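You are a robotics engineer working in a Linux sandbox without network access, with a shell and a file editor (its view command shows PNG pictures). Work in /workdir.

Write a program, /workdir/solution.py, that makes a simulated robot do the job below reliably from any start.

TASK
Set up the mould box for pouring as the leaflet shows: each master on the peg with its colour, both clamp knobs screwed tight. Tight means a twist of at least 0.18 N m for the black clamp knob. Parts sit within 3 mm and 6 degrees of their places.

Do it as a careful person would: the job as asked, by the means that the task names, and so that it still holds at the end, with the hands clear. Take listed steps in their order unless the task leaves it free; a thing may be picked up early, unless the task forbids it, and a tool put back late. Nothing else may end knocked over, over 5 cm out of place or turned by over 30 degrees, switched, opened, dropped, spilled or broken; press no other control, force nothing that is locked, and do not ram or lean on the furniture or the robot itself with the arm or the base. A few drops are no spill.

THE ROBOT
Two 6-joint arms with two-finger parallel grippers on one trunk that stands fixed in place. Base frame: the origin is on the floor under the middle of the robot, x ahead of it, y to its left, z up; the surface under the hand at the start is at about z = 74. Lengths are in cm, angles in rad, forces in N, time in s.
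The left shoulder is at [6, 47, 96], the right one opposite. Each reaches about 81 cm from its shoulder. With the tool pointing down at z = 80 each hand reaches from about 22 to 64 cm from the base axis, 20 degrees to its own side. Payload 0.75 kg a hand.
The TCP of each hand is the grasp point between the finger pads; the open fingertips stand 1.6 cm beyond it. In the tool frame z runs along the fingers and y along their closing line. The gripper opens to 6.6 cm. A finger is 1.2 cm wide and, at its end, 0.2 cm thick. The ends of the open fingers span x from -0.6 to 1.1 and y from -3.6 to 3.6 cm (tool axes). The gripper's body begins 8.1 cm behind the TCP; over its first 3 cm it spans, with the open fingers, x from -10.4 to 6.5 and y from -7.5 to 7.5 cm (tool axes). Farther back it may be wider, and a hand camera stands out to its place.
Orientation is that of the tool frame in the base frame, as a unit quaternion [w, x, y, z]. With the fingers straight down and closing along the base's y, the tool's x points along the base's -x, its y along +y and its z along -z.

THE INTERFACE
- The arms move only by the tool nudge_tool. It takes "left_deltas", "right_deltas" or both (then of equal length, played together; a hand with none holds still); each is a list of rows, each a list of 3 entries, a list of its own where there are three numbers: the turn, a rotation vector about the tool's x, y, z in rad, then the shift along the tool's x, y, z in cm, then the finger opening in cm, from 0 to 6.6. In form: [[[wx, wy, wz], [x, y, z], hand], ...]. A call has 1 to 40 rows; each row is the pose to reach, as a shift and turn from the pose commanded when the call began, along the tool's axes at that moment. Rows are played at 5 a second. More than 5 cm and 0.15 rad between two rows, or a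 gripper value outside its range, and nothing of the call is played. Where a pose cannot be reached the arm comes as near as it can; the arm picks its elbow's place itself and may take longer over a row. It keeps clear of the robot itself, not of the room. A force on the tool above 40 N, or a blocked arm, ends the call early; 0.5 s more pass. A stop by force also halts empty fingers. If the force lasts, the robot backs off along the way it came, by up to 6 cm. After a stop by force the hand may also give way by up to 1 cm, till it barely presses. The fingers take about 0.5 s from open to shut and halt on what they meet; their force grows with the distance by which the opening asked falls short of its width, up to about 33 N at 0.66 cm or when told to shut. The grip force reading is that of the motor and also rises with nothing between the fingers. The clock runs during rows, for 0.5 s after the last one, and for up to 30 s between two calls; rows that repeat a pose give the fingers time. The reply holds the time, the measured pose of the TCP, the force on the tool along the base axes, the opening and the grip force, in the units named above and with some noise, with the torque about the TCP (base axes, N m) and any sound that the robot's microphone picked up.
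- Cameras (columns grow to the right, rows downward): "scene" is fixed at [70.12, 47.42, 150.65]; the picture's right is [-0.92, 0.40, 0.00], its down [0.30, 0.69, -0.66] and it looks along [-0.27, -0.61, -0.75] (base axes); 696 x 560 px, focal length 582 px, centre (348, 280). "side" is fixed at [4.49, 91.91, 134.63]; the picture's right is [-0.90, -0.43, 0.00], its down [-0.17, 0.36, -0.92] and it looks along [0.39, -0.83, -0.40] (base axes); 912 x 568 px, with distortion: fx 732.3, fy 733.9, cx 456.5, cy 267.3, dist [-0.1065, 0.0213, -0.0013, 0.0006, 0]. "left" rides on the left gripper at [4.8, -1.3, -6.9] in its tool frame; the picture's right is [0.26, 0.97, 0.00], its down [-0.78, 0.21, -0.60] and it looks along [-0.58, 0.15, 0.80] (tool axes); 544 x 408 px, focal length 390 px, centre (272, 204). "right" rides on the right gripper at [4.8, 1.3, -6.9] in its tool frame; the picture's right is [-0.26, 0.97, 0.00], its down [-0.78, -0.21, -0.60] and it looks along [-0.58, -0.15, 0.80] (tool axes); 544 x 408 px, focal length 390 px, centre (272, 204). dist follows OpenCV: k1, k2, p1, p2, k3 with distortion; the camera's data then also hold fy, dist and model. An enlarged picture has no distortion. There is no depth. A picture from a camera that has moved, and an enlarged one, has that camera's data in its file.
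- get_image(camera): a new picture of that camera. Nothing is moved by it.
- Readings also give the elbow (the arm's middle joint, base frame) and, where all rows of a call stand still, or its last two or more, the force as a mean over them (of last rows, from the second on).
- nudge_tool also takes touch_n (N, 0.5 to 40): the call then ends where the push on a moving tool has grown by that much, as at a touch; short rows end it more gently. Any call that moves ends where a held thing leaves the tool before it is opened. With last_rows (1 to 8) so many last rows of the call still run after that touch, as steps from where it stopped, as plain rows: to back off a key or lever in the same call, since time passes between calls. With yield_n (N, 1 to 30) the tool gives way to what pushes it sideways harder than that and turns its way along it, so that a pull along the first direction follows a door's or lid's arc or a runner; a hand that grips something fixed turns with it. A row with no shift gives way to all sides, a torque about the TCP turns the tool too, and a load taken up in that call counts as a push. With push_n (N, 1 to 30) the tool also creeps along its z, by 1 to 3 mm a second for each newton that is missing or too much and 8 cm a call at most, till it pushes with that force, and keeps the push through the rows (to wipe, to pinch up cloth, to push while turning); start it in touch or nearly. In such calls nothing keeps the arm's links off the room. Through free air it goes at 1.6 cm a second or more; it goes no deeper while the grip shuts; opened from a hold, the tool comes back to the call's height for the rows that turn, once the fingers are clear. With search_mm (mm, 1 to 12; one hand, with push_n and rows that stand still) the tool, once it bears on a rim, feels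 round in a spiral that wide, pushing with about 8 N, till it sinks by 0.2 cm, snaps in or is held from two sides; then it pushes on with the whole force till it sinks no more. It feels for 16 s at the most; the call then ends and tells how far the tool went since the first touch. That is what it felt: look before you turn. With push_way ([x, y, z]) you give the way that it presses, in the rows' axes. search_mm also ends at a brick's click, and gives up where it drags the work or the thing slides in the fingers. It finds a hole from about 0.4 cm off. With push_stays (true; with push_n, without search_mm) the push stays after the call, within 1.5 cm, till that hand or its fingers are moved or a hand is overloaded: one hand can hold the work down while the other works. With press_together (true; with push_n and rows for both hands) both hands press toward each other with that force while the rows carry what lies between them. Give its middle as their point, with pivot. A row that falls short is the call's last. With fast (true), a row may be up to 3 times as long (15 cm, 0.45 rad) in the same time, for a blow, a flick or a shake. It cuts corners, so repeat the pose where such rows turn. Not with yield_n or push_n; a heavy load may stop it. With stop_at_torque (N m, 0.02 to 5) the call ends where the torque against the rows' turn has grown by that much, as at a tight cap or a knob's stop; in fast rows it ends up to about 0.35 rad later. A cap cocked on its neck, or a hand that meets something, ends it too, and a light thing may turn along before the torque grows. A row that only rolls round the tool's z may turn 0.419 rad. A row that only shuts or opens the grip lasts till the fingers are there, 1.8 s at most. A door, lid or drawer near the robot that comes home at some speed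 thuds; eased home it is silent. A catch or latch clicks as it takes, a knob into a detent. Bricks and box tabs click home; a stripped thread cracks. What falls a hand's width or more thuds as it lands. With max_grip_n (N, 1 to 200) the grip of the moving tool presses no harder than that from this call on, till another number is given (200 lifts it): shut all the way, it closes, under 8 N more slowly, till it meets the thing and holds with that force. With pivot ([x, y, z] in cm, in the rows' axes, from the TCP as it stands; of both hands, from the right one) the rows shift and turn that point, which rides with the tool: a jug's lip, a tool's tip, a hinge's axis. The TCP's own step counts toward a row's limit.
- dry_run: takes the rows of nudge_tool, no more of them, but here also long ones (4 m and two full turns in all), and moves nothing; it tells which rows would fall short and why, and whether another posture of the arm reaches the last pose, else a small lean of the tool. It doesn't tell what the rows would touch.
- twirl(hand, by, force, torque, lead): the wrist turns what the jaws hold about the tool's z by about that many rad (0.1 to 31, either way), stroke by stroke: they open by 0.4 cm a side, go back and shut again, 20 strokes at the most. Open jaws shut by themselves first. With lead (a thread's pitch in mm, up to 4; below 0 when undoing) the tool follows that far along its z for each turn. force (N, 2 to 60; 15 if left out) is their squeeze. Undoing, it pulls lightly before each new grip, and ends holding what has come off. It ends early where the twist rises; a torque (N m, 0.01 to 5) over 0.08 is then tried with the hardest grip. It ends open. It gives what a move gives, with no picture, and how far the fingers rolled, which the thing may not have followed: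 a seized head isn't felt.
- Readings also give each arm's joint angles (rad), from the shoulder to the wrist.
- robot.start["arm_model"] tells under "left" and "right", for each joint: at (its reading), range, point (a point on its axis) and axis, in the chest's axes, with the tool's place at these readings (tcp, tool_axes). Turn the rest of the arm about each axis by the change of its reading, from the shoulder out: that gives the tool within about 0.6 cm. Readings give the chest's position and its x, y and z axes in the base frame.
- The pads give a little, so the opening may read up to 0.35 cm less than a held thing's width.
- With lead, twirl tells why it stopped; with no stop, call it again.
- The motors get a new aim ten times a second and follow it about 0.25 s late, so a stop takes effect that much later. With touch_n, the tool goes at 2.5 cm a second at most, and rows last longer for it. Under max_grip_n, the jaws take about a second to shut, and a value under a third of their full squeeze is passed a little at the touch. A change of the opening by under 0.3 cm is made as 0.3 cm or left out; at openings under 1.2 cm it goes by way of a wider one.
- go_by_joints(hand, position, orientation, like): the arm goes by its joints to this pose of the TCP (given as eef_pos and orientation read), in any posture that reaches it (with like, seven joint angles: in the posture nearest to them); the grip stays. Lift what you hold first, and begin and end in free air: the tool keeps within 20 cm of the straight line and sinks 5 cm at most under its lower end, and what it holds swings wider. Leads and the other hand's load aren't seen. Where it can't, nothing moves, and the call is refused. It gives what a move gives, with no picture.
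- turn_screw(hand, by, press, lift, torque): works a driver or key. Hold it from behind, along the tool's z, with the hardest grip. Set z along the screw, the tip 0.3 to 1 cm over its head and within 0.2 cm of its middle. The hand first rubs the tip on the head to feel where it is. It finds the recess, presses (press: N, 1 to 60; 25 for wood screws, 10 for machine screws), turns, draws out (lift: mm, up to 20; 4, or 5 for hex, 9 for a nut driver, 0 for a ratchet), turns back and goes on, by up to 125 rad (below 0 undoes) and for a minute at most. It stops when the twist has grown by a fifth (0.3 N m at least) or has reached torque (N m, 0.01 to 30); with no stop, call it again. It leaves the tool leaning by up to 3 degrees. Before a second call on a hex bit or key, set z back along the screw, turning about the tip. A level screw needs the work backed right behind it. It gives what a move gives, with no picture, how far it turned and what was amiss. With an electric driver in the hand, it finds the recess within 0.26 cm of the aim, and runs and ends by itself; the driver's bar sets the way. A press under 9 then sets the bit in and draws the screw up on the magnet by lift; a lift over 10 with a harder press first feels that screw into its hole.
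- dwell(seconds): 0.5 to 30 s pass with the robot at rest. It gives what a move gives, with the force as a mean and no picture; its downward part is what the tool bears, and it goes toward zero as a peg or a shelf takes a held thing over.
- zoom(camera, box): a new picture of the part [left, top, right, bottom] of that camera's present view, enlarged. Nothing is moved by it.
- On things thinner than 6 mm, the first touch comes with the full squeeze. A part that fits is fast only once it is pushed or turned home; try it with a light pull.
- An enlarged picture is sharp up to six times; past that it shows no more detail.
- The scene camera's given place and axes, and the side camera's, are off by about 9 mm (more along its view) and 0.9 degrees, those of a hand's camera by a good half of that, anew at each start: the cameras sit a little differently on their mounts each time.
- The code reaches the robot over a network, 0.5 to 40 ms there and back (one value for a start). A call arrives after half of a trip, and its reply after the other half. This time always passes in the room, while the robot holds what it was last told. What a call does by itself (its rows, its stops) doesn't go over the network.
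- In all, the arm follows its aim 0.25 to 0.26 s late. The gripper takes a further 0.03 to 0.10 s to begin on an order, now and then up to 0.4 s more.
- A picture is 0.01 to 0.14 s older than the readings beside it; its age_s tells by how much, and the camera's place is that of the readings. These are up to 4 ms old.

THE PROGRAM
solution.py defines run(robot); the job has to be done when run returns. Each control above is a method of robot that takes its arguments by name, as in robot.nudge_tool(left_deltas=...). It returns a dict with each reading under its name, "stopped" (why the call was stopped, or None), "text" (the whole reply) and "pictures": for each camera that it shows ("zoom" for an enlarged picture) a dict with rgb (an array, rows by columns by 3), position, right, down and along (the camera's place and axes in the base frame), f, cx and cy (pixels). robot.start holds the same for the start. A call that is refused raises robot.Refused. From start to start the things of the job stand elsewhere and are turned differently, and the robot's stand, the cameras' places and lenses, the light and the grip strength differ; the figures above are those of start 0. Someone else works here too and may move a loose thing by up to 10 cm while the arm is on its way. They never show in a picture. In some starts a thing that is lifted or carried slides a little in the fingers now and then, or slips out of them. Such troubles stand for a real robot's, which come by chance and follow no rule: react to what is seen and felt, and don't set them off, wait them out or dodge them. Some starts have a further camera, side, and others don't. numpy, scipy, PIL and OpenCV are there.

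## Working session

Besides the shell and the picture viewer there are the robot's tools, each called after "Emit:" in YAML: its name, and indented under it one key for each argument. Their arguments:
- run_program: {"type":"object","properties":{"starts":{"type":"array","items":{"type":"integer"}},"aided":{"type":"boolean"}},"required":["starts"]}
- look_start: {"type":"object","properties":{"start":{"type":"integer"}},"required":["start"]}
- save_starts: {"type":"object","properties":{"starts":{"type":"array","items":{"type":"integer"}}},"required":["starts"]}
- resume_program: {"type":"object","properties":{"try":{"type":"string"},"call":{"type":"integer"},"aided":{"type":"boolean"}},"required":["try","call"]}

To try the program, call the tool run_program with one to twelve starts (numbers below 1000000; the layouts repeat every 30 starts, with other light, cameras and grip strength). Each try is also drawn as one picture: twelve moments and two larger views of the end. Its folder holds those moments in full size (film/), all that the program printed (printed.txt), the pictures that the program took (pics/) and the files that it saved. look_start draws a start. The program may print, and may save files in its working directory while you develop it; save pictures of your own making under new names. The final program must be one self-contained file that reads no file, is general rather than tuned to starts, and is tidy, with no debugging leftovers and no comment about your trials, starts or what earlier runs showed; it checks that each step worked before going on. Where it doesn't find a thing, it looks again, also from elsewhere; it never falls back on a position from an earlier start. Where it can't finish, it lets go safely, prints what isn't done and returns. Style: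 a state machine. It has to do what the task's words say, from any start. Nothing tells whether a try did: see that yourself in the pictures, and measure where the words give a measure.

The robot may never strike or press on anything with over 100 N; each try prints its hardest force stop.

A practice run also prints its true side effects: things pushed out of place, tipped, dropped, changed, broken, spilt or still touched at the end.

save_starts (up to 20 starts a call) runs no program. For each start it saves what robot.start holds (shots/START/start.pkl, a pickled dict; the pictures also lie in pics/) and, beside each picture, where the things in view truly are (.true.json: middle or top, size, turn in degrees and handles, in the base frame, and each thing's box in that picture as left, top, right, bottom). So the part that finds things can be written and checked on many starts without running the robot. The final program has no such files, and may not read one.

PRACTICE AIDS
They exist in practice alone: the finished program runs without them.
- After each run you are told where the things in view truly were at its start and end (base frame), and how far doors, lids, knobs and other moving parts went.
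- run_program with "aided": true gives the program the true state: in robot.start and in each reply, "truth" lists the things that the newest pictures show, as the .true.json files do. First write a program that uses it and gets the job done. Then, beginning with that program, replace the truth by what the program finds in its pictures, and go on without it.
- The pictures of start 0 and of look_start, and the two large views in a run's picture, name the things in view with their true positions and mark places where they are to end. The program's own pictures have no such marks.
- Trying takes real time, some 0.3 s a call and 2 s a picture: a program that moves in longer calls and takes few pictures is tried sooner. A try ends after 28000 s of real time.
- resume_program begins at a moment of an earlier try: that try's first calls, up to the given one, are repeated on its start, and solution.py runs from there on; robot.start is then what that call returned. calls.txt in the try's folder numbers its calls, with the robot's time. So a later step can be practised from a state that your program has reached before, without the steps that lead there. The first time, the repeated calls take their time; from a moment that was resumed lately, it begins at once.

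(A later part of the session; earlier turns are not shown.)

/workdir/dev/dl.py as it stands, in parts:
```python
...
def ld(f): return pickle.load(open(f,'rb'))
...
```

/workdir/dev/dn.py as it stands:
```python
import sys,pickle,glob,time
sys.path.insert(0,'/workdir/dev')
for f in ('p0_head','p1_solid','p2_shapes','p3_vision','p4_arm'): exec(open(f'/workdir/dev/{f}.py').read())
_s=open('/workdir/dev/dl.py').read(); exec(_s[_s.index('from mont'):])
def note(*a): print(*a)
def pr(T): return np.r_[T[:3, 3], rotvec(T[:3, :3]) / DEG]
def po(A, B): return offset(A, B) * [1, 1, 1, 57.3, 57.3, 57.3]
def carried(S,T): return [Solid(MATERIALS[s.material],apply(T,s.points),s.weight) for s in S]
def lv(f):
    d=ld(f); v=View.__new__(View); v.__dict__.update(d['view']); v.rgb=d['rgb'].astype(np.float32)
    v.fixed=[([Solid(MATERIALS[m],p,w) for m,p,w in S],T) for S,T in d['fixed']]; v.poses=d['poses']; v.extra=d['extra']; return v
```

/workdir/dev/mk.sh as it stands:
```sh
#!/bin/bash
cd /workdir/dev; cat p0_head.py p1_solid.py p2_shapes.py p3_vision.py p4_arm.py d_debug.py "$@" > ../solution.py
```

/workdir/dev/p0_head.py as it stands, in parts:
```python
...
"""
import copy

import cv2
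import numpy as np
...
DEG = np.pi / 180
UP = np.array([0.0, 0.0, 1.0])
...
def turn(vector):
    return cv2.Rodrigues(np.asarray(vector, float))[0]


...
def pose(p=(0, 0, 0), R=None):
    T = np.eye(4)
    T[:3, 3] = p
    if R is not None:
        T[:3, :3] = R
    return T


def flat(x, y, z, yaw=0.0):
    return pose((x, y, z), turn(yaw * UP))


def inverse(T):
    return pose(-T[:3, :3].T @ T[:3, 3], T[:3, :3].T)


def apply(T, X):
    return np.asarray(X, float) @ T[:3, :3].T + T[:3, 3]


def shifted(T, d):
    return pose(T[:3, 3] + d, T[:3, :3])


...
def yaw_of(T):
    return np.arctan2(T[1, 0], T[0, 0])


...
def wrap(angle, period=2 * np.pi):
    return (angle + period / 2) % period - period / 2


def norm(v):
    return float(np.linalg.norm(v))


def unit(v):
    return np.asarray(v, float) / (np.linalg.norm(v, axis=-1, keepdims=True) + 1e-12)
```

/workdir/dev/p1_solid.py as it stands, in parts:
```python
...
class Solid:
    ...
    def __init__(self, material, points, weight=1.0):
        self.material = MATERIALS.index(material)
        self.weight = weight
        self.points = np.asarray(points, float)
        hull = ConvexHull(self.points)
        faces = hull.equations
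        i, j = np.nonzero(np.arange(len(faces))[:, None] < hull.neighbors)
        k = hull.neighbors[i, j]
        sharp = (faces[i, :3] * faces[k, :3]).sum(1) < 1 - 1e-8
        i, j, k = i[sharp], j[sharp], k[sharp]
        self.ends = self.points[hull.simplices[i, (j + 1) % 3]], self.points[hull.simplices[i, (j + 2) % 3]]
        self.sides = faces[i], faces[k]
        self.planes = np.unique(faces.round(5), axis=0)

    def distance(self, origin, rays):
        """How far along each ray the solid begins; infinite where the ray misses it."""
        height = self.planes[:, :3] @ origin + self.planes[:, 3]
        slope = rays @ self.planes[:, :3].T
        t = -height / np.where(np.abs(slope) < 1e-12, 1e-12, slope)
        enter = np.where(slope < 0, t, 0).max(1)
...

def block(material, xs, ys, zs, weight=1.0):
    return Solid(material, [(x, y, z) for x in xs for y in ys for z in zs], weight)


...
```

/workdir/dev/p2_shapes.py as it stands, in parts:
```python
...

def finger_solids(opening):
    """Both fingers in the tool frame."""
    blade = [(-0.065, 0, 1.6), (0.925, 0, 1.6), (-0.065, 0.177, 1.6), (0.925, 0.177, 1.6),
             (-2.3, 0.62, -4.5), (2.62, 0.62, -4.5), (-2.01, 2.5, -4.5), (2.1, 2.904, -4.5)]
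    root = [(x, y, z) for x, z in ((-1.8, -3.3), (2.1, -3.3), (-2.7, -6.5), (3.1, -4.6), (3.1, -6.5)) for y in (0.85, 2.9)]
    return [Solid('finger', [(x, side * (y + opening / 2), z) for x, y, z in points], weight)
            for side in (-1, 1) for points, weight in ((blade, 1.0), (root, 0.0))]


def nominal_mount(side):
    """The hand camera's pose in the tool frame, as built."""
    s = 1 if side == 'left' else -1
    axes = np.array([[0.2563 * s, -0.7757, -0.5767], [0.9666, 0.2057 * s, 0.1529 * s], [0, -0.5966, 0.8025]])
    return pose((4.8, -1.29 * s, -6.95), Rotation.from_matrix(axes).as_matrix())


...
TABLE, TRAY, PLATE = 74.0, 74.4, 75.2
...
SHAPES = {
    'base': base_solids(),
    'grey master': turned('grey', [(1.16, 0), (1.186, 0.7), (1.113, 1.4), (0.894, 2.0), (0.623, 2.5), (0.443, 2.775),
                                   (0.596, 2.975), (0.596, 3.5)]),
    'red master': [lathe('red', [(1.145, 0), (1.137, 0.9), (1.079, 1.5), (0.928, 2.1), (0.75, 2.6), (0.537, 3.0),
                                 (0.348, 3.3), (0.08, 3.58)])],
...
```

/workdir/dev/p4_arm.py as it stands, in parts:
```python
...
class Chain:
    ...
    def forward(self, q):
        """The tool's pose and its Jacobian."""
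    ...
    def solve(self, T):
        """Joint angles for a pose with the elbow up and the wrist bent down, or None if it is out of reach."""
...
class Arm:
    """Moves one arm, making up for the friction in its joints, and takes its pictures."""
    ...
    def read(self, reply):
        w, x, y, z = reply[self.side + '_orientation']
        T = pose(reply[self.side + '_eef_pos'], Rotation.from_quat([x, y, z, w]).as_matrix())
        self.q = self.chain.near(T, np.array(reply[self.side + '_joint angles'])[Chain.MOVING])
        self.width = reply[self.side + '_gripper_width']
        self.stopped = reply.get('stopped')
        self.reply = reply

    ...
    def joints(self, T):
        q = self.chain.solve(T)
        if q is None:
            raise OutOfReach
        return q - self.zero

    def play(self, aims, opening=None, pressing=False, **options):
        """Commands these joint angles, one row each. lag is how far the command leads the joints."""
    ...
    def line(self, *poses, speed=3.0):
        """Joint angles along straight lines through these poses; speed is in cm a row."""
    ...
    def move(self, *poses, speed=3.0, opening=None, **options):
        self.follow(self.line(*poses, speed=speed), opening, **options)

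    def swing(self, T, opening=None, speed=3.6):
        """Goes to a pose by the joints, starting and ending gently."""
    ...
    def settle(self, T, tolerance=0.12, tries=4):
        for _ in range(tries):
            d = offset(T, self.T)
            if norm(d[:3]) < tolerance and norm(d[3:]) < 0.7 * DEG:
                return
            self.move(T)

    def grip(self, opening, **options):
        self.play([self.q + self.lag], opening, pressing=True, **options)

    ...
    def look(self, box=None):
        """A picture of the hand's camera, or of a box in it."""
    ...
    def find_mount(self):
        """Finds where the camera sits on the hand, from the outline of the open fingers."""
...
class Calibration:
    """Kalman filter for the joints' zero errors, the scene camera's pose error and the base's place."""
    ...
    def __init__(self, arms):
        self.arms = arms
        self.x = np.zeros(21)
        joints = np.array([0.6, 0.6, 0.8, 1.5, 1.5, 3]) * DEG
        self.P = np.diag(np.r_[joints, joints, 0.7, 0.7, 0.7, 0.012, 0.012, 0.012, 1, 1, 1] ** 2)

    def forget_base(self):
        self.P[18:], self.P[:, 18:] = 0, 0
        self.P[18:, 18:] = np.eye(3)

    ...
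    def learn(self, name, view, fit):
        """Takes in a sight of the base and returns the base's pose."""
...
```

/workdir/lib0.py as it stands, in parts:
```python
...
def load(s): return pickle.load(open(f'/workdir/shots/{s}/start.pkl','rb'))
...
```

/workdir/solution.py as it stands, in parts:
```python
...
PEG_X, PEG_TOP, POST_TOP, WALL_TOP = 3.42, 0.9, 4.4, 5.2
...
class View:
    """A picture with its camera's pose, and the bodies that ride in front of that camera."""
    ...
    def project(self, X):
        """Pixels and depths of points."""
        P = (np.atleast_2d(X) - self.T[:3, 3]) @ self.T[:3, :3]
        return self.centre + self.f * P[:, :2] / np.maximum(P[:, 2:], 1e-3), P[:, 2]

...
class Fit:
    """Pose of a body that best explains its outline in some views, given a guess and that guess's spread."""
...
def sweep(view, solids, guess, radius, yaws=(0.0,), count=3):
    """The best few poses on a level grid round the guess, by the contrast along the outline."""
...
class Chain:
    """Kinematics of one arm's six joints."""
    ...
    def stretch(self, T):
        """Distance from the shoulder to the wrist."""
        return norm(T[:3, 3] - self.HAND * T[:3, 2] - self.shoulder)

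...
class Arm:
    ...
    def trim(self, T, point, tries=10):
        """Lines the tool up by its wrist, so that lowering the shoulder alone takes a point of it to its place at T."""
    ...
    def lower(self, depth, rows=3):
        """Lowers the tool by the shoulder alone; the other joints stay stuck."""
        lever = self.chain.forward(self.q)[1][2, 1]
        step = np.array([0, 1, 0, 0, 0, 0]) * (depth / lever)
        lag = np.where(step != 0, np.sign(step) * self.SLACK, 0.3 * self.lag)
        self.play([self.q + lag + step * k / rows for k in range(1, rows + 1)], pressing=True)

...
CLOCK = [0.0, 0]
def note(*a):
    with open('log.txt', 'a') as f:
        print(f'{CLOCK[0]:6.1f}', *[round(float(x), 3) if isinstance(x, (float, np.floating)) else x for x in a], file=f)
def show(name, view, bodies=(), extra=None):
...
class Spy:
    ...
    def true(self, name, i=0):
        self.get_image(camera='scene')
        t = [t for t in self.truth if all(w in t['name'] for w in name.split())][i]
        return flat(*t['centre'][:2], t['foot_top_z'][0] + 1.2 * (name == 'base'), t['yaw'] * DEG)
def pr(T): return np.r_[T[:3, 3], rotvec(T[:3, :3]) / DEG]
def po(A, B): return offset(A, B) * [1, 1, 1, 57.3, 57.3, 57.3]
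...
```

View /workdir/pics/a.png

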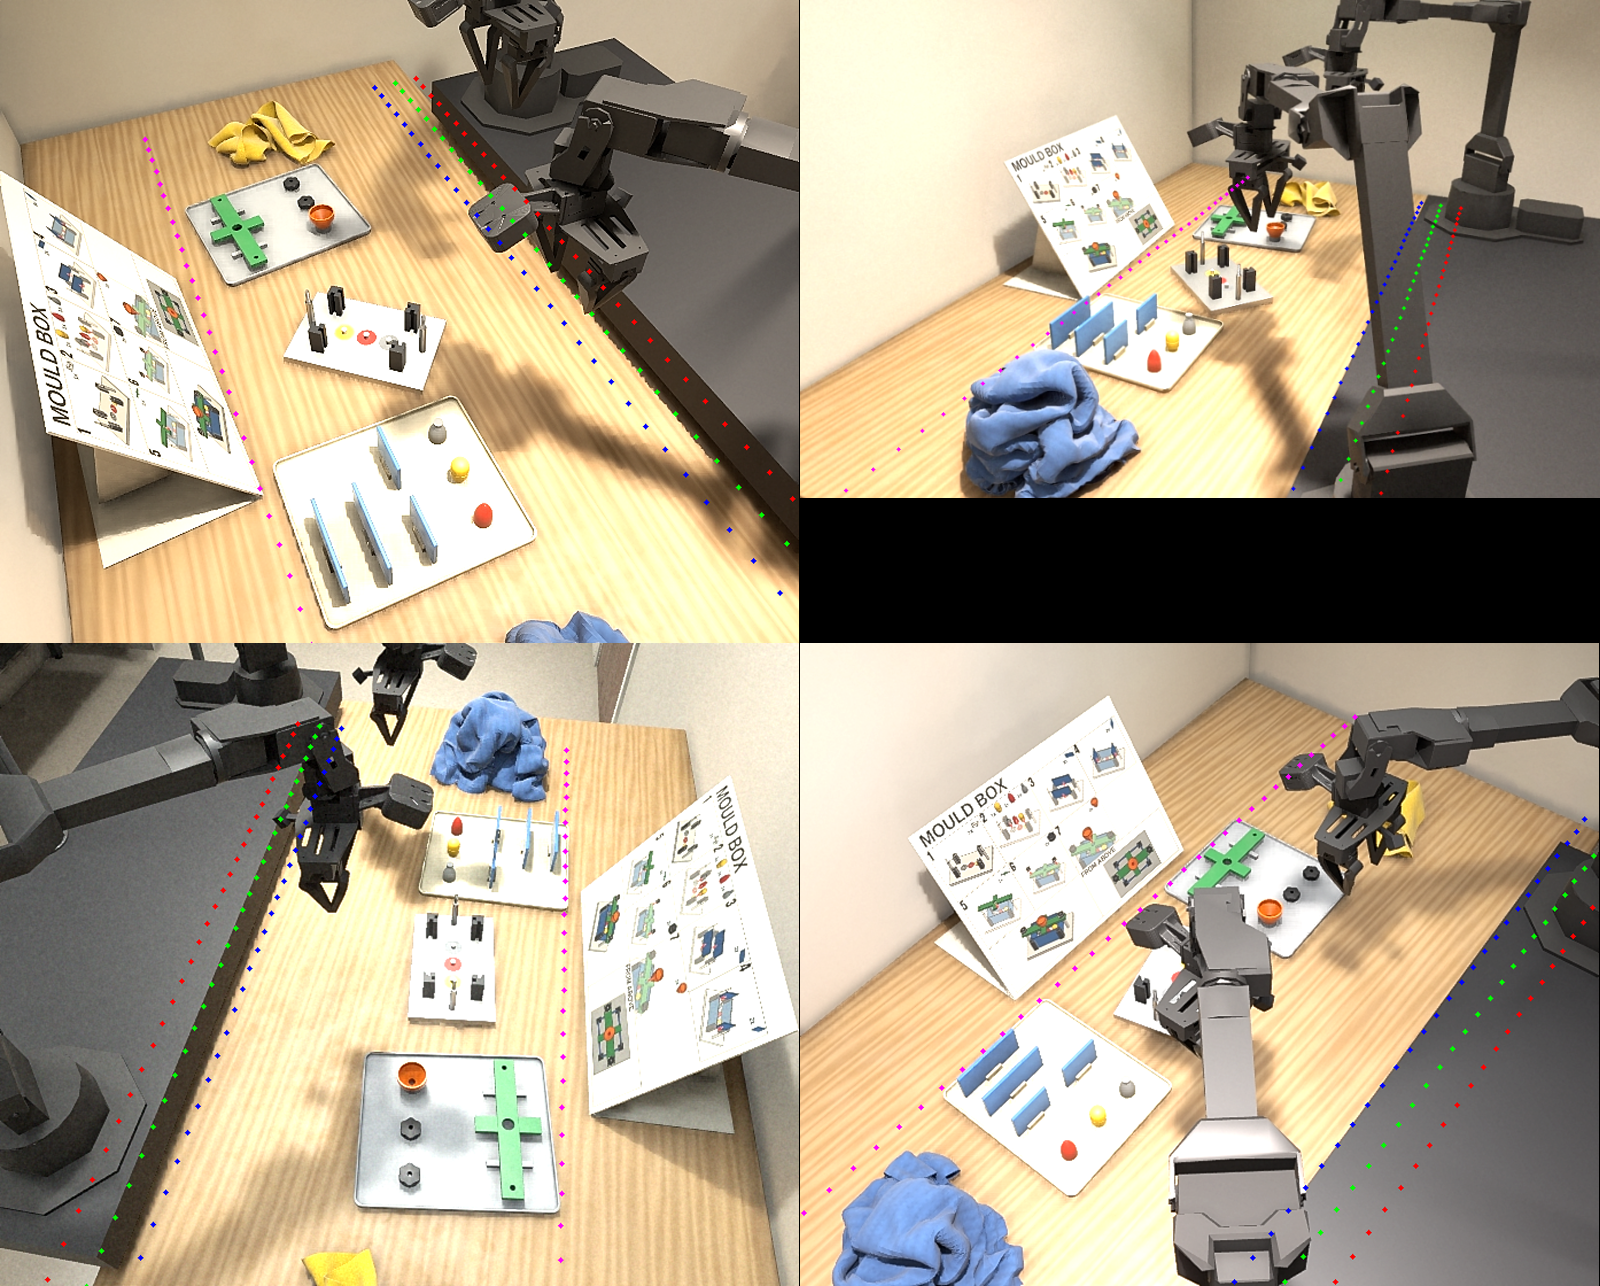

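```bash
cd /workdir/dev; python3 - <<'E'
s=open('p4_arm.py').read()
s=s.replace("""        joints = np.array([0.6, 0.6, 0.8, 1.5, 1.5, 3]) * DEG
        self.P = np.diag(np.r_[joints, joints, 0.7, 0.7, 0.7, 0.012, 0.012, 0.012, 1, 1, 1] ** 2)
""","""        self.P = np.diag(np.r_[np.zeros(12), 0.7, 0.7, 0.7, 0.012, 0.012, 0.012, 1, 1, 1] ** 2)
        for side, arm in arms.items():
            # The errors turn the hand by degrees but shift its fingertips by millimetres only.
            reach = arm.chain.forward(np.array([arm.chain.rest[0], 0.6, 1.2, 0.0, 1.3, 0.0]))[1][:3] / 0.6
            spread = np.diag(1 / (np.array([2, 1, 1.5, 4, 3, 3]) * DEG) ** 2)
            self.P[self.SLOTS[side], self.SLOTS[side]] = np.linalg.inv(spread + reach.T @ reach)
""")
open('p4_arm.py','w').write(s)
s=open('p1_solid.py').read()
s=s.replace("""def block(""","""def clearance(bodies, others):
    \"\"\"A lower bound of the distance between two lists of (solids, pose); below zero where they may overlap.\"\"\"
    least = 3.0
    for solids, A in bodies:
        for obstacles, B in others:
            T = inverse(B) @ A
            for a in solids:
                points = apply(T, a.points)
                low, high = points.min(0), points.max(0)
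                for b in obstacles:
                    gap = max((low - b.high).max(), (b.low - high).max())
                    if gap < least:
                        least = min(least, max(gap, b.height(points), a.height(apply(inverse(T), b.points))))
    return least


def block(""",1)
s=s.replace("""        self.planes = np.unique(faces.round(5), axis=0)
""","""        self.planes = np.unique(faces.round(5), axis=0)
        self.low, self.high = self.points.min(0), self.points.max(0)

    def height(self, points):
        \"\"\"How far all these points lie outside one and the same face.\"\"\"
        return (points @ self.planes[:, :3].T + self.planes[:, 3]).min(0).max()
""")
open('p1_solid.py','w').write(s)
s=open('p2_shapes.py').read()
s=s.replace("""def nominal_mount""","""HAND_BODY = [block('finger', (-3.2, 6.0), (-7.5, 7.5), (-15, -8.1)), block('finger', (-10.6, -3.2), (-2.6, 2.6), (-15, -8.1)),
             block('finger', (3.8, 6.5), (-2.4, 2.4), (-9, -6.2))]


def nominal_mount""")
s=s.replace("def finger_solids","@functools.lru_cache(maxsize=None)\ndef finger_solids")
open('p2_shapes.py','w').write(s)
s=open('p0_head.py').read()
s=s.replace("import copy\n","import copy\nimport functools\n")
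open('p0_head.py','w').write(s)
E
cat > t8.py <<'E'
DOWN = pose(R=np.diag([-1., 1, -1]))
TIP = np.array([0.3, 0, 1.6])
STATION = np.array([30.0, 0.0])
def tool(p, yaw=0, pitch=0, roll=0):
    return flat(*p, yaw) @ pose(R=turn([roll, 0, 0]) @ turn([0, -pitch, 0])) @ DOWN @ pose(-TIP)
def aim_at(arm, X, yaw, dist, pitch=0):
    T = tool((0, 0, 0), yaw, pitch); c = arm.mount[:3, 3]; d = unit([-4.8, -c[1], 9.5])
    return shifted(T, np.array(X) - apply(T, c + d * dist))
def hand(T, opening): return [(finger_solids(round(opening, 1)) + HAND_BODY, T)]
def see_base(arm, cal, guess, far=False, others=()):
    v = arm.look(); S = SHAPES['base']
    starts = sweep(v, S, guess, 4, (-.1, 0, .1), 2) if far else [guess]
    F = max([Fit([v], S, T, [2, 2, 2, .1, .1, .1], others, reaches=(20, 10, 5, 3, 3)) for T in starts], key=lambda f: f.support)
    note('base', F.support, F.count, pr(F.T)); show('base', v, [(S, F.T)])
    return cal.learn(arm.side, v, F)
def close_up(arm, X, zoom):
    v = View.__new__(View); v.T = arm.T @ arm.mount; v.f = 390.; v.centre = np.array([272., 204]); size = v.centre * 2
    h = size / zoom / 2; u = np.clip(v.project(X)[0][0], h, size - h)
    return arm.look([*(u - h), *(u + h)])
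def drag(arms, cal, B, goals, robot):
    best = None
    for arm in arms.values():
        for sx in (-1, 1):
            for sy in (-1, 1):
                for k in range(4):
                    for pitch in (0, .2, .4, .6, -.2, -.4, -.6):
                        g = tool((5.89 * sx, 3.675 * sy, 2.8), k * np.pi / 2, pitch)
                        if arm.chain.solve(shifted(B @ g, 6 * UP)) is None: continue
                        if clearance(hand(g, 3.2), [(SHAPES['base'], np.eye(4))]) < 0.25: continue
                        q = arm.chain.solve(B @ g); n = 0
                        if q is None: continue
                        for G in goals:
                            q2 = arm.chain.solve(shifted(G @ g, 6 * UP))
                            if q2 is None or abs(q2[5] - q[5]) > 2.6: break
                            n += 1; q = q2
                        lever = abs((B @ g)[1, 3] - B[1, 3]) if len(goals) > 1 else 0
                        cost = -10 * n + 3 * abs(pitch) + 0.3 * lever + 0.2 * ((B @ g)[0, 3] - B[0, 3])
                        if n and (best is None or cost < best[0]): best = cost, arm, g, n, pitch
    cost, arm, g, n, pitch = best; note('drag', arm.side, n, pitch, pr(g))
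    arm.swing(shifted(B @ g, 12 * UP), opening=6.6); B = see_base(arm, cal, B, True)
    arm.move(shifted(B @ g, 3 * UP), opening=3.2); arm.move(B @ g, speed=1.5); arm.settle(B @ g); arm.grip(0); note('post width', arm.width)
    for G in goals[:n]:
        goal = G @ g; path = arm.line(goal, speed=1.2); lag = arm.lag
        arm.play([q + lag for q in path], pressing=True); note('dragged', po(arm.T, goal), arm.reply[arm.side + '_force'], arm.lag / DEG)
        for i in range(2):
            d = arm.joints(goal) - arm.q
            arm.play([arm.q + arm.lag + d * s for s in (.5, 1)], pressing=True); note('dragged', po(arm.T, goal), arm.reply[arm.side + '_force'], arm.lag / DEG)
        note('true base', pr(robot.true('base')), 'goal', pr(G))
    arm.play([arm.q + arm.lag / 2, arm.q]); arm.grip(3.2); arm.move(shifted(arm.T, 7 * UP)); cal.forget_base()
    arm.swing(aim_at(arm, G[:3, 3], .7 if arm.side == 'right' else -.7, 28), opening=6.6)
    return see_base(arm, cal, G, True), n
def run(robot):
    robot = Spy(robot)
    A = {s: Arm(robot, s) for s in ('left', 'right')}; L, R = A['left'], A['right']; cal = Calibration(A)
    park = {'left': tool((32, 28, 96)), 'right': tool((32, -28, 96))}
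    for a in A.values(): a.swing(park[a.side]); a.find_mount()
    B = robot.true('base'); yaw = yaw_of(B); end = flat(*STATION, PLATE, yaw - wrap(yaw, np.pi))
    goals = [flat(STATION[0], B[1, 3], PLATE, yaw), end]
    while goals:
        t0 = time.process_time(); B, n = drag(A, cal, B, goals, robot); goals = goals[n:]; note('cpu', time.process_time() - t0)
        for a in A.values():
            if norm(a.T[:3, 3] - park[a.side][:3, 3]) > 5: a.swing(park[a.side])
    for a, sg in ((R, 1), (L, -1)):
        for yaw, dist, d in ((0, 26, (0, -3, 0)), (1.57, 24, (-3, 0, 0)), (1.57, 22, (3, 0, 0))):
            a.swing(aim_at(a, B[:3, 3] + np.array(d) * [1, sg, 1], yaw * sg, dist)); B = see_base(a, cal, B, True)
        a.swing(park[a.side])
    note('zero', L.zero / DEG, R.zero / DEG, pr(B), pr(robot.true('base')))
    pickle.dump(dict(x=cal.x, P=cal.P, mounts={s: a.mount for s, a in A.items()}, B=B, time=CLOCK[0]), open('state.pkl', 'wb'))
E
./mk.sh t8.py; python3 ../solution.py
```

```text
(no output)
```

Emit:
run_program:
  starts: [2,1]
  aided: true

```text
start 2: the program ran to its end; ended at 63 s after 43 calls; force stops 0; side effects: none; picture: runs/012_start2/film.png
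truly, at the start (base frame, cm): mould box base middle [48.6, -13.5, 78.4], turned -166.0 degrees; grey nozzle master middle [48.0, 5.8, 76.1], turned -90.0 degrees; red nose master middle [48.0, 18.2, 76.2], turned -90.0 degrees; yellow tank master middle [48.0, 12.0, 76.2], turned -90.0 degrees; long mould wall middle [66.0, 15.5, 77.0], turned -90.0 degrees; short mould wall middle [55.5, 17.5, 77.0], turned -90.0 degrees; long mould wall middle [61.0, 15.5, 77.0], turned -90.0 degrees; short mould wall middle [55.5, 7.5, 77.0], turned -90.0 degrees; green clamp cross middle [61.0, -42.8, 75.7], turned -89.0 degrees; orange pouring cup middle [48.0, -37.0, 76.3], turned -89.0 degrees; black clamp knob middle [48.0, -43.8, 75.2], turned -89.0 degrees; black clamp knob middle [48.1, -50.0, 75.2], turned -89.0 degrees; grey mould tray middle [54.0, -42.9, 74.8], turned -89.0 degrees; cream mould tray middle [56.0, 12.0, 74.7], turned -90.0 degrees
truly, at the end (base frame, cm): mould box base middle [29.6, -0.4, 78.4], turned 177.0 degrees; grey nozzle master middle [48.0, 5.8, 76.1], turned -90.0 degrees; red nose master middle [48.0, 18.2, 76.2], turned -90.0 degrees; yellow tank master middle [48.0, 12.0, 76.2], turned -90.0 degrees; long mould wall middle [66.0, 15.5, 77.0], turned -90.0 degrees; short mould wall middle [55.5, 17.5, 77.0], turned -90.0 degrees; long mould wall middle [61.0, 15.5, 77.0], turned -90.0 degrees; short mould wall middle [55.5, 7.5, 77.0], turned -90.0 degrees; green clamp cross middle [61.0, -42.8, 75.7], turned -89.0 degrees; orange pouring cup middle [48.0, -37.0, 76.3], turned -89.0 degrees; black clamp knob middle [48.0, -43.8, 75.2], turned -89.0 degrees; black clamp knob middle [48.1, -50.0, 75.2], turned -89.0 degrees; blue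 t-shirt middle [53.7, 40.8, 78.6], its own corners (two of the hem, then the upper outer ends) [[54.3, 43.5, 78.6], [44.5, 39.6, 74.1], [52.2, 43.3, 74.1], [60.3, 29.2, 74.1]], the middle of its top edge [52.7, 37.7, 74.7], 12% lying open; grey mould tray middle [54.0, -42.9, 74.8], turned -89.0 degrees; cream mould tray middle [56.0, 12.0, 74.7], turned -90.0 degrees

start 1: the program ran to its end; ended at 64 s after 39 calls; force stops 0; side effects: none; picture: runs/012_start1/film.png
truly, at the start (base frame, cm): mould box base middle [50.9, -9.0, 78.4], turned -84.0 degrees; grey nozzle master middle [48.0, 10.8, 76.1], turned -90.0 degrees; red nose master middle [48.0, 23.2, 76.2], turned -90.0 degrees; yellow tank master middle [48.0, 17.0, 76.2], turned -90.0 degrees; long mould wall middle [66.0, 20.5, 77.0], turned -90.0 degrees; short mould wall middle [55.5, 22.5, 77.0], turned -90.0 degrees; long mould wall middle [61.0, 20.5, 77.0], turned -90.0 degrees; short mould wall middle [55.5, 12.5, 77.0], turned -90.0 degrees; green clamp cross middle [61.3, -34.8, 75.7], turned -83.0 degrees; orange pouring cup middle [47.6, -30.5, 76.3], turned -82.0 degrees; black clamp knob middle [48.5, -37.3, 75.2], turned -83.0 degrees; black clamp knob middle [49.3, -43.4, 75.2], turned -83.0 degrees; cream mould tray middle [56.0, 17.0, 74.7], turned -90.0 degrees; grey mould tray middle [54.3, -35.7, 74.8], turned -83.0 degrees; blue t-shirt middle [53.7, 45.8, 78.6], its own corners (two of the hem, then the upper outer ends) [[54.2, 48.5, 78.6], [44.5, 44.6, 74.1], [52.1, 48.4, 74.1], [60.2, 34.3, 74.1]], the middle of its top edge [52.7, 42.7, 74.7], 12% lying open
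truly, at the end (base frame, cm): mould box base middle [30.8, 2.4, 78.4], turned -23.0 degrees; grey nozzle master middle [48.0, 10.8, 76.1], turned -90.0 degrees; red nose master middle [48.0, 23.2, 76.2], turned -90.0 degrees; yellow tank master middle [48.0, 17.0, 76.2], turned -90.0 degrees; long mould wall middle [66.0, 20.5, 77.0], turned -90.0 degrees; short mould wall middle [55.5, 22.5, 77.0], turned -90.0 degrees; long mould wall middle [61.0, 20.5, 77.0], turned -90.0 degrees; short mould wall middle [55.5, 12.5, 77.0], turned -90.0 degrees; green clamp cross middle [61.3, -34.8, 75.7], turned -83.0 degrees; orange pouring cup middle [47.6, -30.5, 76.3], turned -82.0 degrees; black clamp knob middle [48.5, -37.3, 75.2], turned -83.0 degrees; black clamp knob middle [49.3, -43.4, 75.2], turned -83.0 degrees; grey mould tray middle [54.3, -35.7, 74.8], turned -83.0 degrees; blue t-shirt middle [53.7, 45.8, 78.6], its own corners (two of the hem, then the upper outer ends) [[54.2, 48.5, 78.6], [44.5, 44.6, 74.1], [52.1, 48.4, 74.1], [60.2, 34.3, 74.1]], the middle of its top edge [52.7, 42.7, 74.7], 12% lying open; cream mould tray middle [56.0, 17.0, 74.7], turned -90.0 degrees; yellow duster middle [49.3, -62.6, 75.6], its own corners [[53.8, -59.2, 74.1], [60.3, -67.9, 74.1], [39.9, -58.6, 74.5], [38.1, -55.3, 75.1]], 24% lying open
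```

```bash
cd /workdir; cat runs/012_start2/log.txt | cut -c1-170; grep -v 'learn\| base 0' runs/012_start1/log.txt | cut -c1-170
```

```text
   2.6 mount left [-0.63 -0.03 -0.04 -0.01  0.    0.  ] 0.964
   4.7 mount right [ 0.39  0.2  -0.04 -0.    0.    0.  ] 0.9
   4.7 drag right 2 0 [   5.89   -3.38    4.4   127.28 -127.28   -0.  ]
   8.9 base 1.0 294 [  48.19  -13.7    75.19   -1.23    1.44 -167.6 ]
   8.9 learn right [ 0.   -0.   -0.01  0.88  0.93 -0.01] chi 0.301
  15.3 post width 1.89
  19.0 dragged [ 0.87 -0.19 -0.15 -0.62 -0.37  0.9 ] [4.7, 4.6, -2.3] [ 1.09 -1.43  0.38  0.98 -0.33  1.44]
  20.0 dragged [-0.21 -0.1  -0.01  0.14 -0.36  0.25] [4.2, 4.4, -8.8] [ 0.75 -1.07 -0.32  1.35  0.29  1.09]
  20.9 dragged [-0.32 -0.04  0.03  0.28 -0.18  0.17] [2.5, 1.1, -8.1] [ 0.34 -0.63 -1.05  1.41  0.91  0.81]
  20.9 true base [  29.9  -13.6   75.2   -0.    -0.  -164. ] goal [  30.   -13.5   75.2   -0.    -0.  -166. ]
  24.1 dragged [-0.   -0.13  0.55 -0.04  0.54 -2.98] [-2.0, -8.9, -6.6] [ 0.57 -0.03 -1.07  0.88  0.12 -1.72]
  25.0 dragged [-0.2   0.06  0.16 -0.05  0.38 -1.28] [-2.2, -6.3, -4.6] [ 0.47  0.02 -0.82  0.5  -0.35 -2.95]
  26.0 dragged [-0.21  0.26  0.04  0.43 -0.1  -0.05] [-0.8, -1.1, -3.8] [ 0.19 -0.01 -0.7   0.45 -0.   -3.26]
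  26.0 true base [ 29.6  -0.4  75.2   0.    0.  177. ] goal [  30.     0.    75.2   -0.    -0.  -180. ]
  34.4 base 0.992 466 [ 29.66  -0.9   75.17  -0.22   0.78 175.61]
  34.4 learn right [-0.    0.   -0.03 -0.51 -0.12 -0.  ] chi 0.251
  34.4 cpu 1.245
  40.8 base 0.997 460 [ 29.57  -0.75  75.21   0.27   0.15 175.32]
  40.8 learn right [-0.08  0.06  0.01 -0.09  0.18 -0.04] chi 1.167
  44.8 base 0.982 576 [ 29.77  -0.62  75.28  -0.58   0.21 176.59]
  44.8 learn right [ 0.15  0.01  0.08 -0.14 -0.37  0.  ] chi 2.64
  46.1 base 0.93 534 [ 29.52  -0.69  75.25  -0.35   0.34 178.04]
  46.1 learn right [-0.02 -0.09  0.05 -0.22 -0.22 -0.01] chi 0.964
  53.3 base 0.945 496 [ 30.51  -0.84  75.43  -4.95  -1.55 175.99]
  53.3 learn left [ 0.96 -0.17  0.23  0.94 -3.22 -1.58] chi 1.395
  57.3 base 0.941 540 [ 29.8   -0.83  75.33  -1.25   0.01 177.59]
  57.3 learn left [ 0.24 -0.11  0.13 -0.02 -0.8  -0.04] chi 10.664
  58.5 base 0.982 511 [ 29.88  -0.69  75.21  -1.04  -0.03 177.03]
  58.5 learn left [ 0.08 -0.02  0.01  0.   -0.67 -0.06] chi 3.008
  62.6 zero [-1.67 -0.2   0.14  3.55  0.62 -1.62] [ 0.1   0.    0.2  -0.95 -0.53 -1.77] [ 29.83  -0.62  75.2    0.     0.   176.96] [ 29.6  -0.4  75.2   0.    0.  177. ]
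   2.0 mount left [-0.31  0.08 -0.03  0.01  0.    0.01] 0.933
   4.3 mount right [ 0.08  0.57 -0.14 -0.   -0.   -0.  ] 0.989
   4.3 drag right 2 0 [  5.59  -3.67   4.4  180.    -0.     0.  ]
  12.5 post width 1.89
  16.6 dragged [ 0.26 -1.01 -1.33 -2.05  0.8  -0.47] [6.1, 2.5, -1.4] [ 1.12 -1.48  0.49  0.48 -0.56 -0.04]
  17.6 dragged [-1.07 -0.08 -0.81 -1.44  0.88  0.64] [1.3, 2.3, -8.8] [-0.19 -2.55  0.21  0.51 -0.9  -0.73]
  18.5 dragged [-0.2  -0.18 -0.18 -0.32  0.3  -0.19] [0.7, 1.8, -7.7] [-0.26 -2.65 -0.1   0.39 -0.92 -0.9 ]
  18.5 true base [  31.8   -9.2   76.2   -0.    -0.  -107. ] goal [ 30.   -9.   75.2   0.    0.  -84. ]
  26.1 dragged [ 0.48  0.23  1.57  1.54 -1.58  0.86] [-4.5, -5.9, -9.1] [-0.12 -0.63 -0.73  0.85 -0.15 -0.1 ]
  27.3 dragged [ 0.15 -0.06  0.11  0.06  0.01 -0.4 ] [-4.5, -6.7, -10.0] [ 0.07 -0.56 -0.62  0.8  -0.27 -0.29]
  28.2 dragged [ 0.14 -0.02  0.11 -0.05  0.   -0.4 ] [-2.8, -4.7, -8.9] [ 0.2  -0.61 -0.29  0.83 -0.59 -0.57]
  28.2 true base [ 30.8   2.4  76.5   0.    0.  -23. ] goal [30.   0.  75.2  0.   0.   0. ]
  36.4 cpu 1.045
  64.3 zero [ 0.21  0.2  -0.25 -1.31  0.14 -3.26] [ 2.1   0.06 -0.35 -4.06 -0.63 -0.16] [ 30.97   2.41  75.2    0.     0.   -23.98] [ 30.8   2.4  75.2   0.    0.  -23. ]
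```

```bash
cd /workdir; head -12 runs/012_start1/log.txt | cut -c1-170; ls runs/012_start1/film; cat runs/012_start1/calls.txt | head -16
```

```text
   2.0 mount left [-0.31  0.08 -0.03  0.01  0.    0.01] 0.933
   4.3 mount right [ 0.08  0.57 -0.14 -0.   -0.   -0.  ] 0.989
   4.3 drag right 2 0 [  5.59  -3.67   4.4  180.    -0.     0.  ]
   9.1 base 0.988 508 [ 50.47  -9.06  75.41  -0.84   4.   -89.32]
   9.1 learn right [0.   0.   0.21 1.99 3.08 0.05] chi 2.705
  12.5 post width 1.89
  16.6 dragged [ 0.26 -1.01 -1.33 -2.05  0.8  -0.47] [6.1, 2.5, -1.4] [ 1.12 -1.48  0.49  0.48 -0.56 -0.04]
  17.6 dragged [-1.07 -0.08 -0.81 -1.44  0.88  0.64] [1.3, 2.3, -8.8] [-0.19 -2.55  0.21  0.51 -0.9  -0.73]
  18.5 dragged [-0.2  -0.18 -0.18 -0.32  0.3  -0.19] [0.7, 1.8, -7.7] [-0.26 -2.65 -0.1   0.39 -0.92 -0.9 ]
  18.5 true base [  31.8   -9.2   76.2   -0.    -0.  -107. ] goal [ 30.   -9.   75.2   0.    0.  -84. ]
  26.1 dragged [ 0.48  0.23  1.57  1.54 -1.58  0.86] [-4.5, -5.9, -9.1] [-0.12 -0.63 -0.73  0.85 -0.15 -0.1 ]
  27.3 dragged [ 0.15 -0.06  0.11  0.06  0.01 -0.4 ] [-4.5, -6.7, -10.0] [ 0.07 -0.56 -0.62  0.8  -0.27 -0.29]
00_0s.png
01_5s.png
02_10s.png
03_19s.png
04_26s.png
05_28s.png
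06_36s.png
07_43s.png
08_48s.png
09_60s.png
10_64s.png
11_64s.png
1 2.0 s nudge_tool
2 2.0 s get_image
3 4.3 s nudge_tool
4 4.3 s get_image
5 4.8 s get_image
6 9.1 s nudge_tool
7 9.1 s get_image
8 10.4 s nudge_tool
9 11.6 s nudge_tool
10 12.5 s nudge_tool
11 16.6 s nudge_tool
12 17.6 s nudge_tool
13 18.5 s nudge_tool
14 18.5 s get_image
15 26.1 s nudge_tool
16 27.3 s nudge_tool
```

View /workdir/runs/012_start1/film.png

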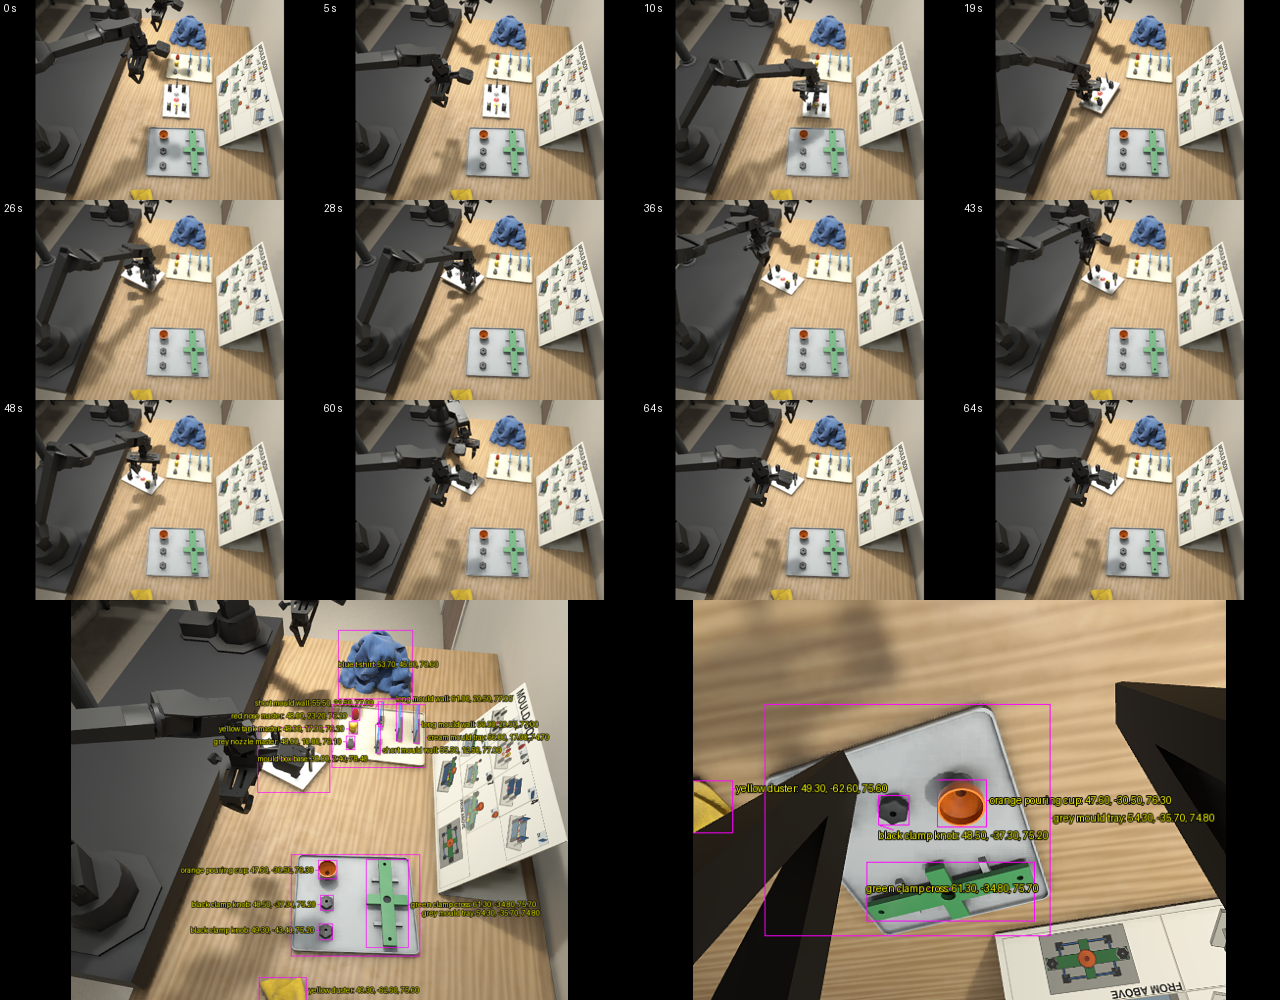

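```bash
cd /workdir/dev; sed -n '1,/^def drag/p' t8.py | head -n -1 > tc.py; cat >> tc.py <<'E'
def restore(robot, f):
    A = {s: Arm(robot, s) for s in ('left', 'right')}; cal = Calibration(A); st = pickle.load(open(f, 'rb'))
    cal.x, cal.P = st['x'], st['P']
    for s, a in A.items(): a.mount = st['mounts'][s]; a.zero = cal.x[cal.SLOTS[s]].copy()
    return A, cal, st
def save(A, cal, **k): pickle.dump(dict(x=cal.x, P=cal.P, mounts={s: a.mount for s, a in A.items()}, time=CLOCK[0], **k), open('state.pkl', 'wb'))
def within(arm, T):
    for i in range(30):
        if arm.chain.stretch(T) < Chain.SPAN - 0.05: break
        T = shifted(T, 0.3 * unit((arm.chain.shoulder - T[:3, 3]) * [1, 1, 0]))
    return T
def see(arm, kind, guess, spread, radius=0, others=(), zoom=1, yaws=(0,)):
    S = SHAPES[kind]; v = close_up(arm, apply(guess, [0, 0, 1.5]), zoom) if zoom > 1 else arm.look()
    starts = sweep(v, S, guess, radius, yaws) if radius else [guess]
    F = max([Fit([v], S, guess if not radius else T, spread, others, reaches=(20, 10, 5, 3, 3), start=T) for T in starts], key=lambda f: f.support)
    note('see', kind, F.support, F.count, po(F.T, guess), 'sd', np.sqrt(np.diag(np.linalg.inv(F.information))) * [1, 1, 1, 57, 57, 57]); show(kind, v, [(S, F.T), *others], dict(guess=guess, kind=kind))
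    return F
def watch(obs, X, name, zoom=4):
    v = close_up(obs, X, zoom); show(name, v)
park = {'left': tool((32, 28, 94)), 'right': tool((32, -28, 94))}
E
cat > t9.py <<'E'
def run(robot):
    robot = Spy(robot); A, cal, st = restore(robot, '/workdir/runs/012_start2/state.pkl'); L, R = A['left'], A['right']; B = st['B']
    R.swing(aim_at(R, B[:3, 3] + [0, 0, 3], 1.57, 27, 0.75))
    placed = []
    for kind, x, tipz, pyaw in (('grey master', -PEG_X, .5, -1.57), ('yellow master', PEG_X, .9, -1.57), ('red master', 0, .5, 0)):
        P = robot.true(kind); P = flat(*P[:3, 3]); pitch = 0
        G = tool(P[:3, 3] + [0, 0, tipz], -1.57, pitch)
        L.swing(within(L, shifted(G, 10 * UP)), opening=5)
        P = see(L, kind, P, [1, 1, .15, .01, .01, .001], 2).T; G = tool(P[:3, 3] + [0, 0, tipz], -1.57, pitch)
        L.move(shifted(G, 3.5 * UP), opening=3.8); P = see(L, kind, P, [1, 1, .15, .01, .01, .001]).T; G = tool(P[:3, 3] + [0, 0, tipz], -1.57, pitch)
        L.move(G, speed=1.5); note('at grasp', po(L.T, G)); L.settle(G); note('settled', po(L.T, G))
        P = see(L, kind, P, [.3, .3, .15, .01, .01, .001]).T; note('in tool before', pr(inverse(L.T) @ P))
        L.grip(0); note('width', L.width); P = see(L, kind, P, [.3, .3, .15, .05, .05, .001]).T; H = inverse(L.T) @ P; note('in tool after', pr(H))
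        L.move(within(L, shifted(L.T, 10 * UP))); P = see(L, kind, L.T @ H, [.3, .3, .15, .05, .05, .001]).T; H = inverse(L.T) @ P; note('in tool lifted', pr(H))
        seat = lambda z: pose(apply(B, [x, 0, z]), turn((pyaw + 1.57) * UP)) @ inverse(H)
        L.swing(seat(10)); B = see_base(L, cal, B, True, [(SHAPES[kind], L.T @ H)] + placed); watch(R, apply(L.T @ H, [0, 0, 1.5]), 'side', 3)
        L.move(seat(PEG_TOP + 0.6), speed=2); L.settle(seat(PEG_TOP + 0.35))
        for attempt in range(4):
            P = see(L, kind, L.T @ H, [.1, .1, .1, .02, .02, .001], others=[(SHAPES['base'], B)] + placed, zoom=1.8).T; H = inverse(L.T) @ P
            B = see(L, 'base', B, [.2, .2, .2, .005, .005, .01], others=[(SHAPES[kind], P)] + placed).T
            point = H[:3, 3]; L.trim(seat(PEG_TOP), point); watch(R, apply(B, [x, 0, 1.5]), 'trimmed', 6)
            gap = (inverse(B) @ L.T @ H)[2, 3] - PEG_TOP; note('before', pr(inverse(B) @ L.T @ H))
            L.lower(gap + 0.7); now = inverse(B) @ L.T @ H; note('after', pr(now), L.reply['left_force']); watch(R, apply(B, [x, 0, 1.5]), 'lowered', 6)
            if now[2, 3] < PEG_TOP - 0.35: break
            L.move(seat(PEG_TOP + 0.35))
        L.move(seat(-0.3), speed=0.5, pressing=True); note('home', pr(inverse(B) @ L.T @ H), L.reply['left_force'])
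        L.grip(3.2); L.move(shifted(L.T, 10 * UP)); watch(R, apply(B, [x, 0, 1.5]), 'done', 4)
        placed.append((SHAPES[kind], B @ pose((x, 0, 0))))
        note('true', pr(inverse(robot.true('base')) @ robot.true(kind)))
    save(A, cal, B=B)
E
./mk.sh tc.py t9.py; python3 ../solution.py
```

```text
(no output)
```

Emit:
resume_program:
  try: "012_start2"
  call: 43
  aided: true

```text
start 2: the program crashed; ended at 63 s after 0 calls; force stops 0; side effects: none; picture: runs/013_start2/film.png
truly, at the start (base frame, cm): mould box base middle [48.6, -13.5, 78.4], turned -166.0 degrees; grey nozzle master middle [48.0, 5.8, 76.1], turned -90.0 degrees; red nose master middle [48.0, 18.2, 76.2], turned -90.0 degrees; yellow tank master middle [48.0, 12.0, 76.2], turned -90.0 degrees; long mould wall middle [66.0, 15.5, 77.0], turned -90.0 degrees; short mould wall middle [55.5, 17.5, 77.0], turned -90.0 degrees; long mould wall middle [61.0, 15.5, 77.0], turned -90.0 degrees; short mould wall middle [55.5, 7.5, 77.0], turned -90.0 degrees; green clamp cross middle [61.0, -42.8, 75.7], turned -89.0 degrees; orange pouring cup middle [48.0, -37.0, 76.3], turned -89.0 degrees; black clamp knob middle [48.0, -43.8, 75.2], turned -89.0 degrees; black clamp knob middle [48.1, -50.0, 75.2], turned -89.0 degrees; grey mould tray middle [54.0, -42.9, 74.8], turned -89.0 degrees; cream mould tray middle [56.0, 12.0, 74.7], turned -90.0 degrees
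truly, at the end (base frame, cm): mould box base middle [29.6, -0.4, 78.4], turned 177.0 degrees; grey nozzle master middle [48.0, 5.8, 76.1], turned -90.0 degrees; red nose master middle [48.0, 18.2, 76.2], turned -90.0 degrees; yellow tank master middle [48.0, 12.0, 76.2], turned -90.0 degrees; long mould wall middle [66.0, 15.5, 77.0], turned -90.0 degrees; short mould wall middle [55.5, 17.5, 77.0], turned -90.0 degrees; long mould wall middle [61.0, 15.5, 77.0], turned -90.0 degrees; short mould wall middle [55.5, 7.5, 77.0], turned -90.0 degrees; green clamp cross middle [61.0, -42.8, 75.7], turned -89.0 degrees; orange pouring cup middle [48.0, -37.0, 76.3], turned -89.0 degrees; black clamp knob middle [48.0, -43.8, 75.2], turned -89.0 degrees; black clamp knob middle [48.1, -50.0, 75.2], turned -89.0 degrees; blue t-shirt middle [53.7, 40.8, 78.6], its own corners (two of the hem, then the upper outer ends) [[54.3, 43.5, 78.6], [44.5, 39.6, 74.1], [52.2, 43.3, 74.1], [60.3, 29.2, 74.1]], the middle of its top edge [52.7, 37.7, 74.7], 12% lying open; grey mould tray middle [54.0, -42.9, 74.8], turned -89.0 degrees; cream mould tray middle [56.0, 12.0, 74.7], turned -90.0 degrees
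Traceback (most recent call last):
  File "solution.py", line 758, in run
    R.swing(aim_at(R, B[:3, 3] + [0, 0, 3], 1.57, 27, 0.75))
    ~~~~~~~^^^^^^^^^^^^^^^^^^^^^^^^^^^^^^^^^^^^^^^^^^^^^^^^^
  File "solution.py", line 562, in swing
    way = self.joints(T) - self.q
          ~~~~~~~~~~~^^^
  File "solution.py", line 514, in joints
    raise OutOfReach
<run_path>.OutOfReach
```

```bash
cd /workdir/dev; cat > f14.py <<'E'
from dn import *
exec(open('tc.py').read())
class Rb: start=ld('/workdir/shots/2/start.pkl')
R=Arm(Rb,'right')
for yaw in (1.57,1.2,0.9):
  for d in (24,28):
    for p in (.45,.6,.75):
        T=aim_at(R,[30,0,78],yaw,d,p); q=R.chain.solve(T); print(yaw,d,p,T[:3,3],round(R.chain.stretch(T)),q)
E
python3 f14.py
```

```text
1.57 24 0.45 [ 28.39 -11.58  88.3 ] 36 [ 0.87  0.17  2.05  0.5   0.62 -1.06]
1.57 24 0.6 [ 28.39 -12.99  86.46] 33 [ 0.79  0.17  2.2   0.95  0.51 -1.56]
1.57 24 0.75 [ 28.39 -14.11  84.42] 30 None
1.57 28 0.45 [ 27.91 -14.73  90.72] 35 [ 0.82  0.05  2.12  0.48  0.69 -1.08]
1.57 28 0.6 [ 27.91 -16.47  88.37] 30 [ 0.72  0.05  2.28  0.9   0.57 -1.57]
1.57 28 0.75 [ 27.91 -17.83  85.79] 27 None
1.2 24 0.45 [ 24.32 -10.21  88.3 ] 34 [ 1.08  0.11  2.14  0.12  0.45 -0.21]
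1.2 24 0.6 [ 23.8  -11.53  86.46] 29 None
1.2 24 0.75 [ 23.4  -12.57  84.42] 25 None
1.2 28 0.45 [ 22.72 -12.98  90.72] 32 [ 1.09 -0.04  2.23  0.1   0.5  -0.19]
1.2 28 0.6 [ 22.09 -14.6   88.37] 26 None
1.2 28 0.75 [ 21.6  -15.87  85.79] 22 None
0.9 24 0.45 [21.55 -8.08 88.3 ] 35 [ 1.26  0.14  2.1  -0.33  0.5   0.62]
0.9 24 0.6 [20.67 -9.18 86.46] 31 [ 1.31  0.13  2.27 -0.9   0.29  1.23]
0.9 24 0.75 [ 19.98 -10.06  84.42] 27 None
0.9 28 0.45 [ 19.21 -10.25  90.72] 33 [ 1.32  0.01  2.17 -0.33  0.57  0.66]
0.9 28 0.6 [ 18.13 -11.61  88.37] 28 [ 1.38 -0.01  2.36 -0.84  0.36  1.22]
0.9 28 0.75 [ 17.29 -12.68  85.79] 24 None
```

```bash
cd /workdir/dev; sed -i 's/1.57, 27, 0.75/1.9, 28, 0.65/' t9.py; sed -i 's/for yaw in (1.57,1.2,0.9)/for yaw in (1.9,)/; s/(.45,.6,.75)/(.65,)/' f14.py; python3 f14.py; ./mk.sh tc.py t9.py
```

```text
1.9 24 0.65 [ 32.82 -13.19  85.8 ] 38 [ 0.63  0.35  1.96  0.89  0.83 -1.9 ]
1.9 28 0.65 [ 33.52 -16.73  87.54] 37 [ 0.54  0.28  2.01  0.85  0.9  -1.93]
```

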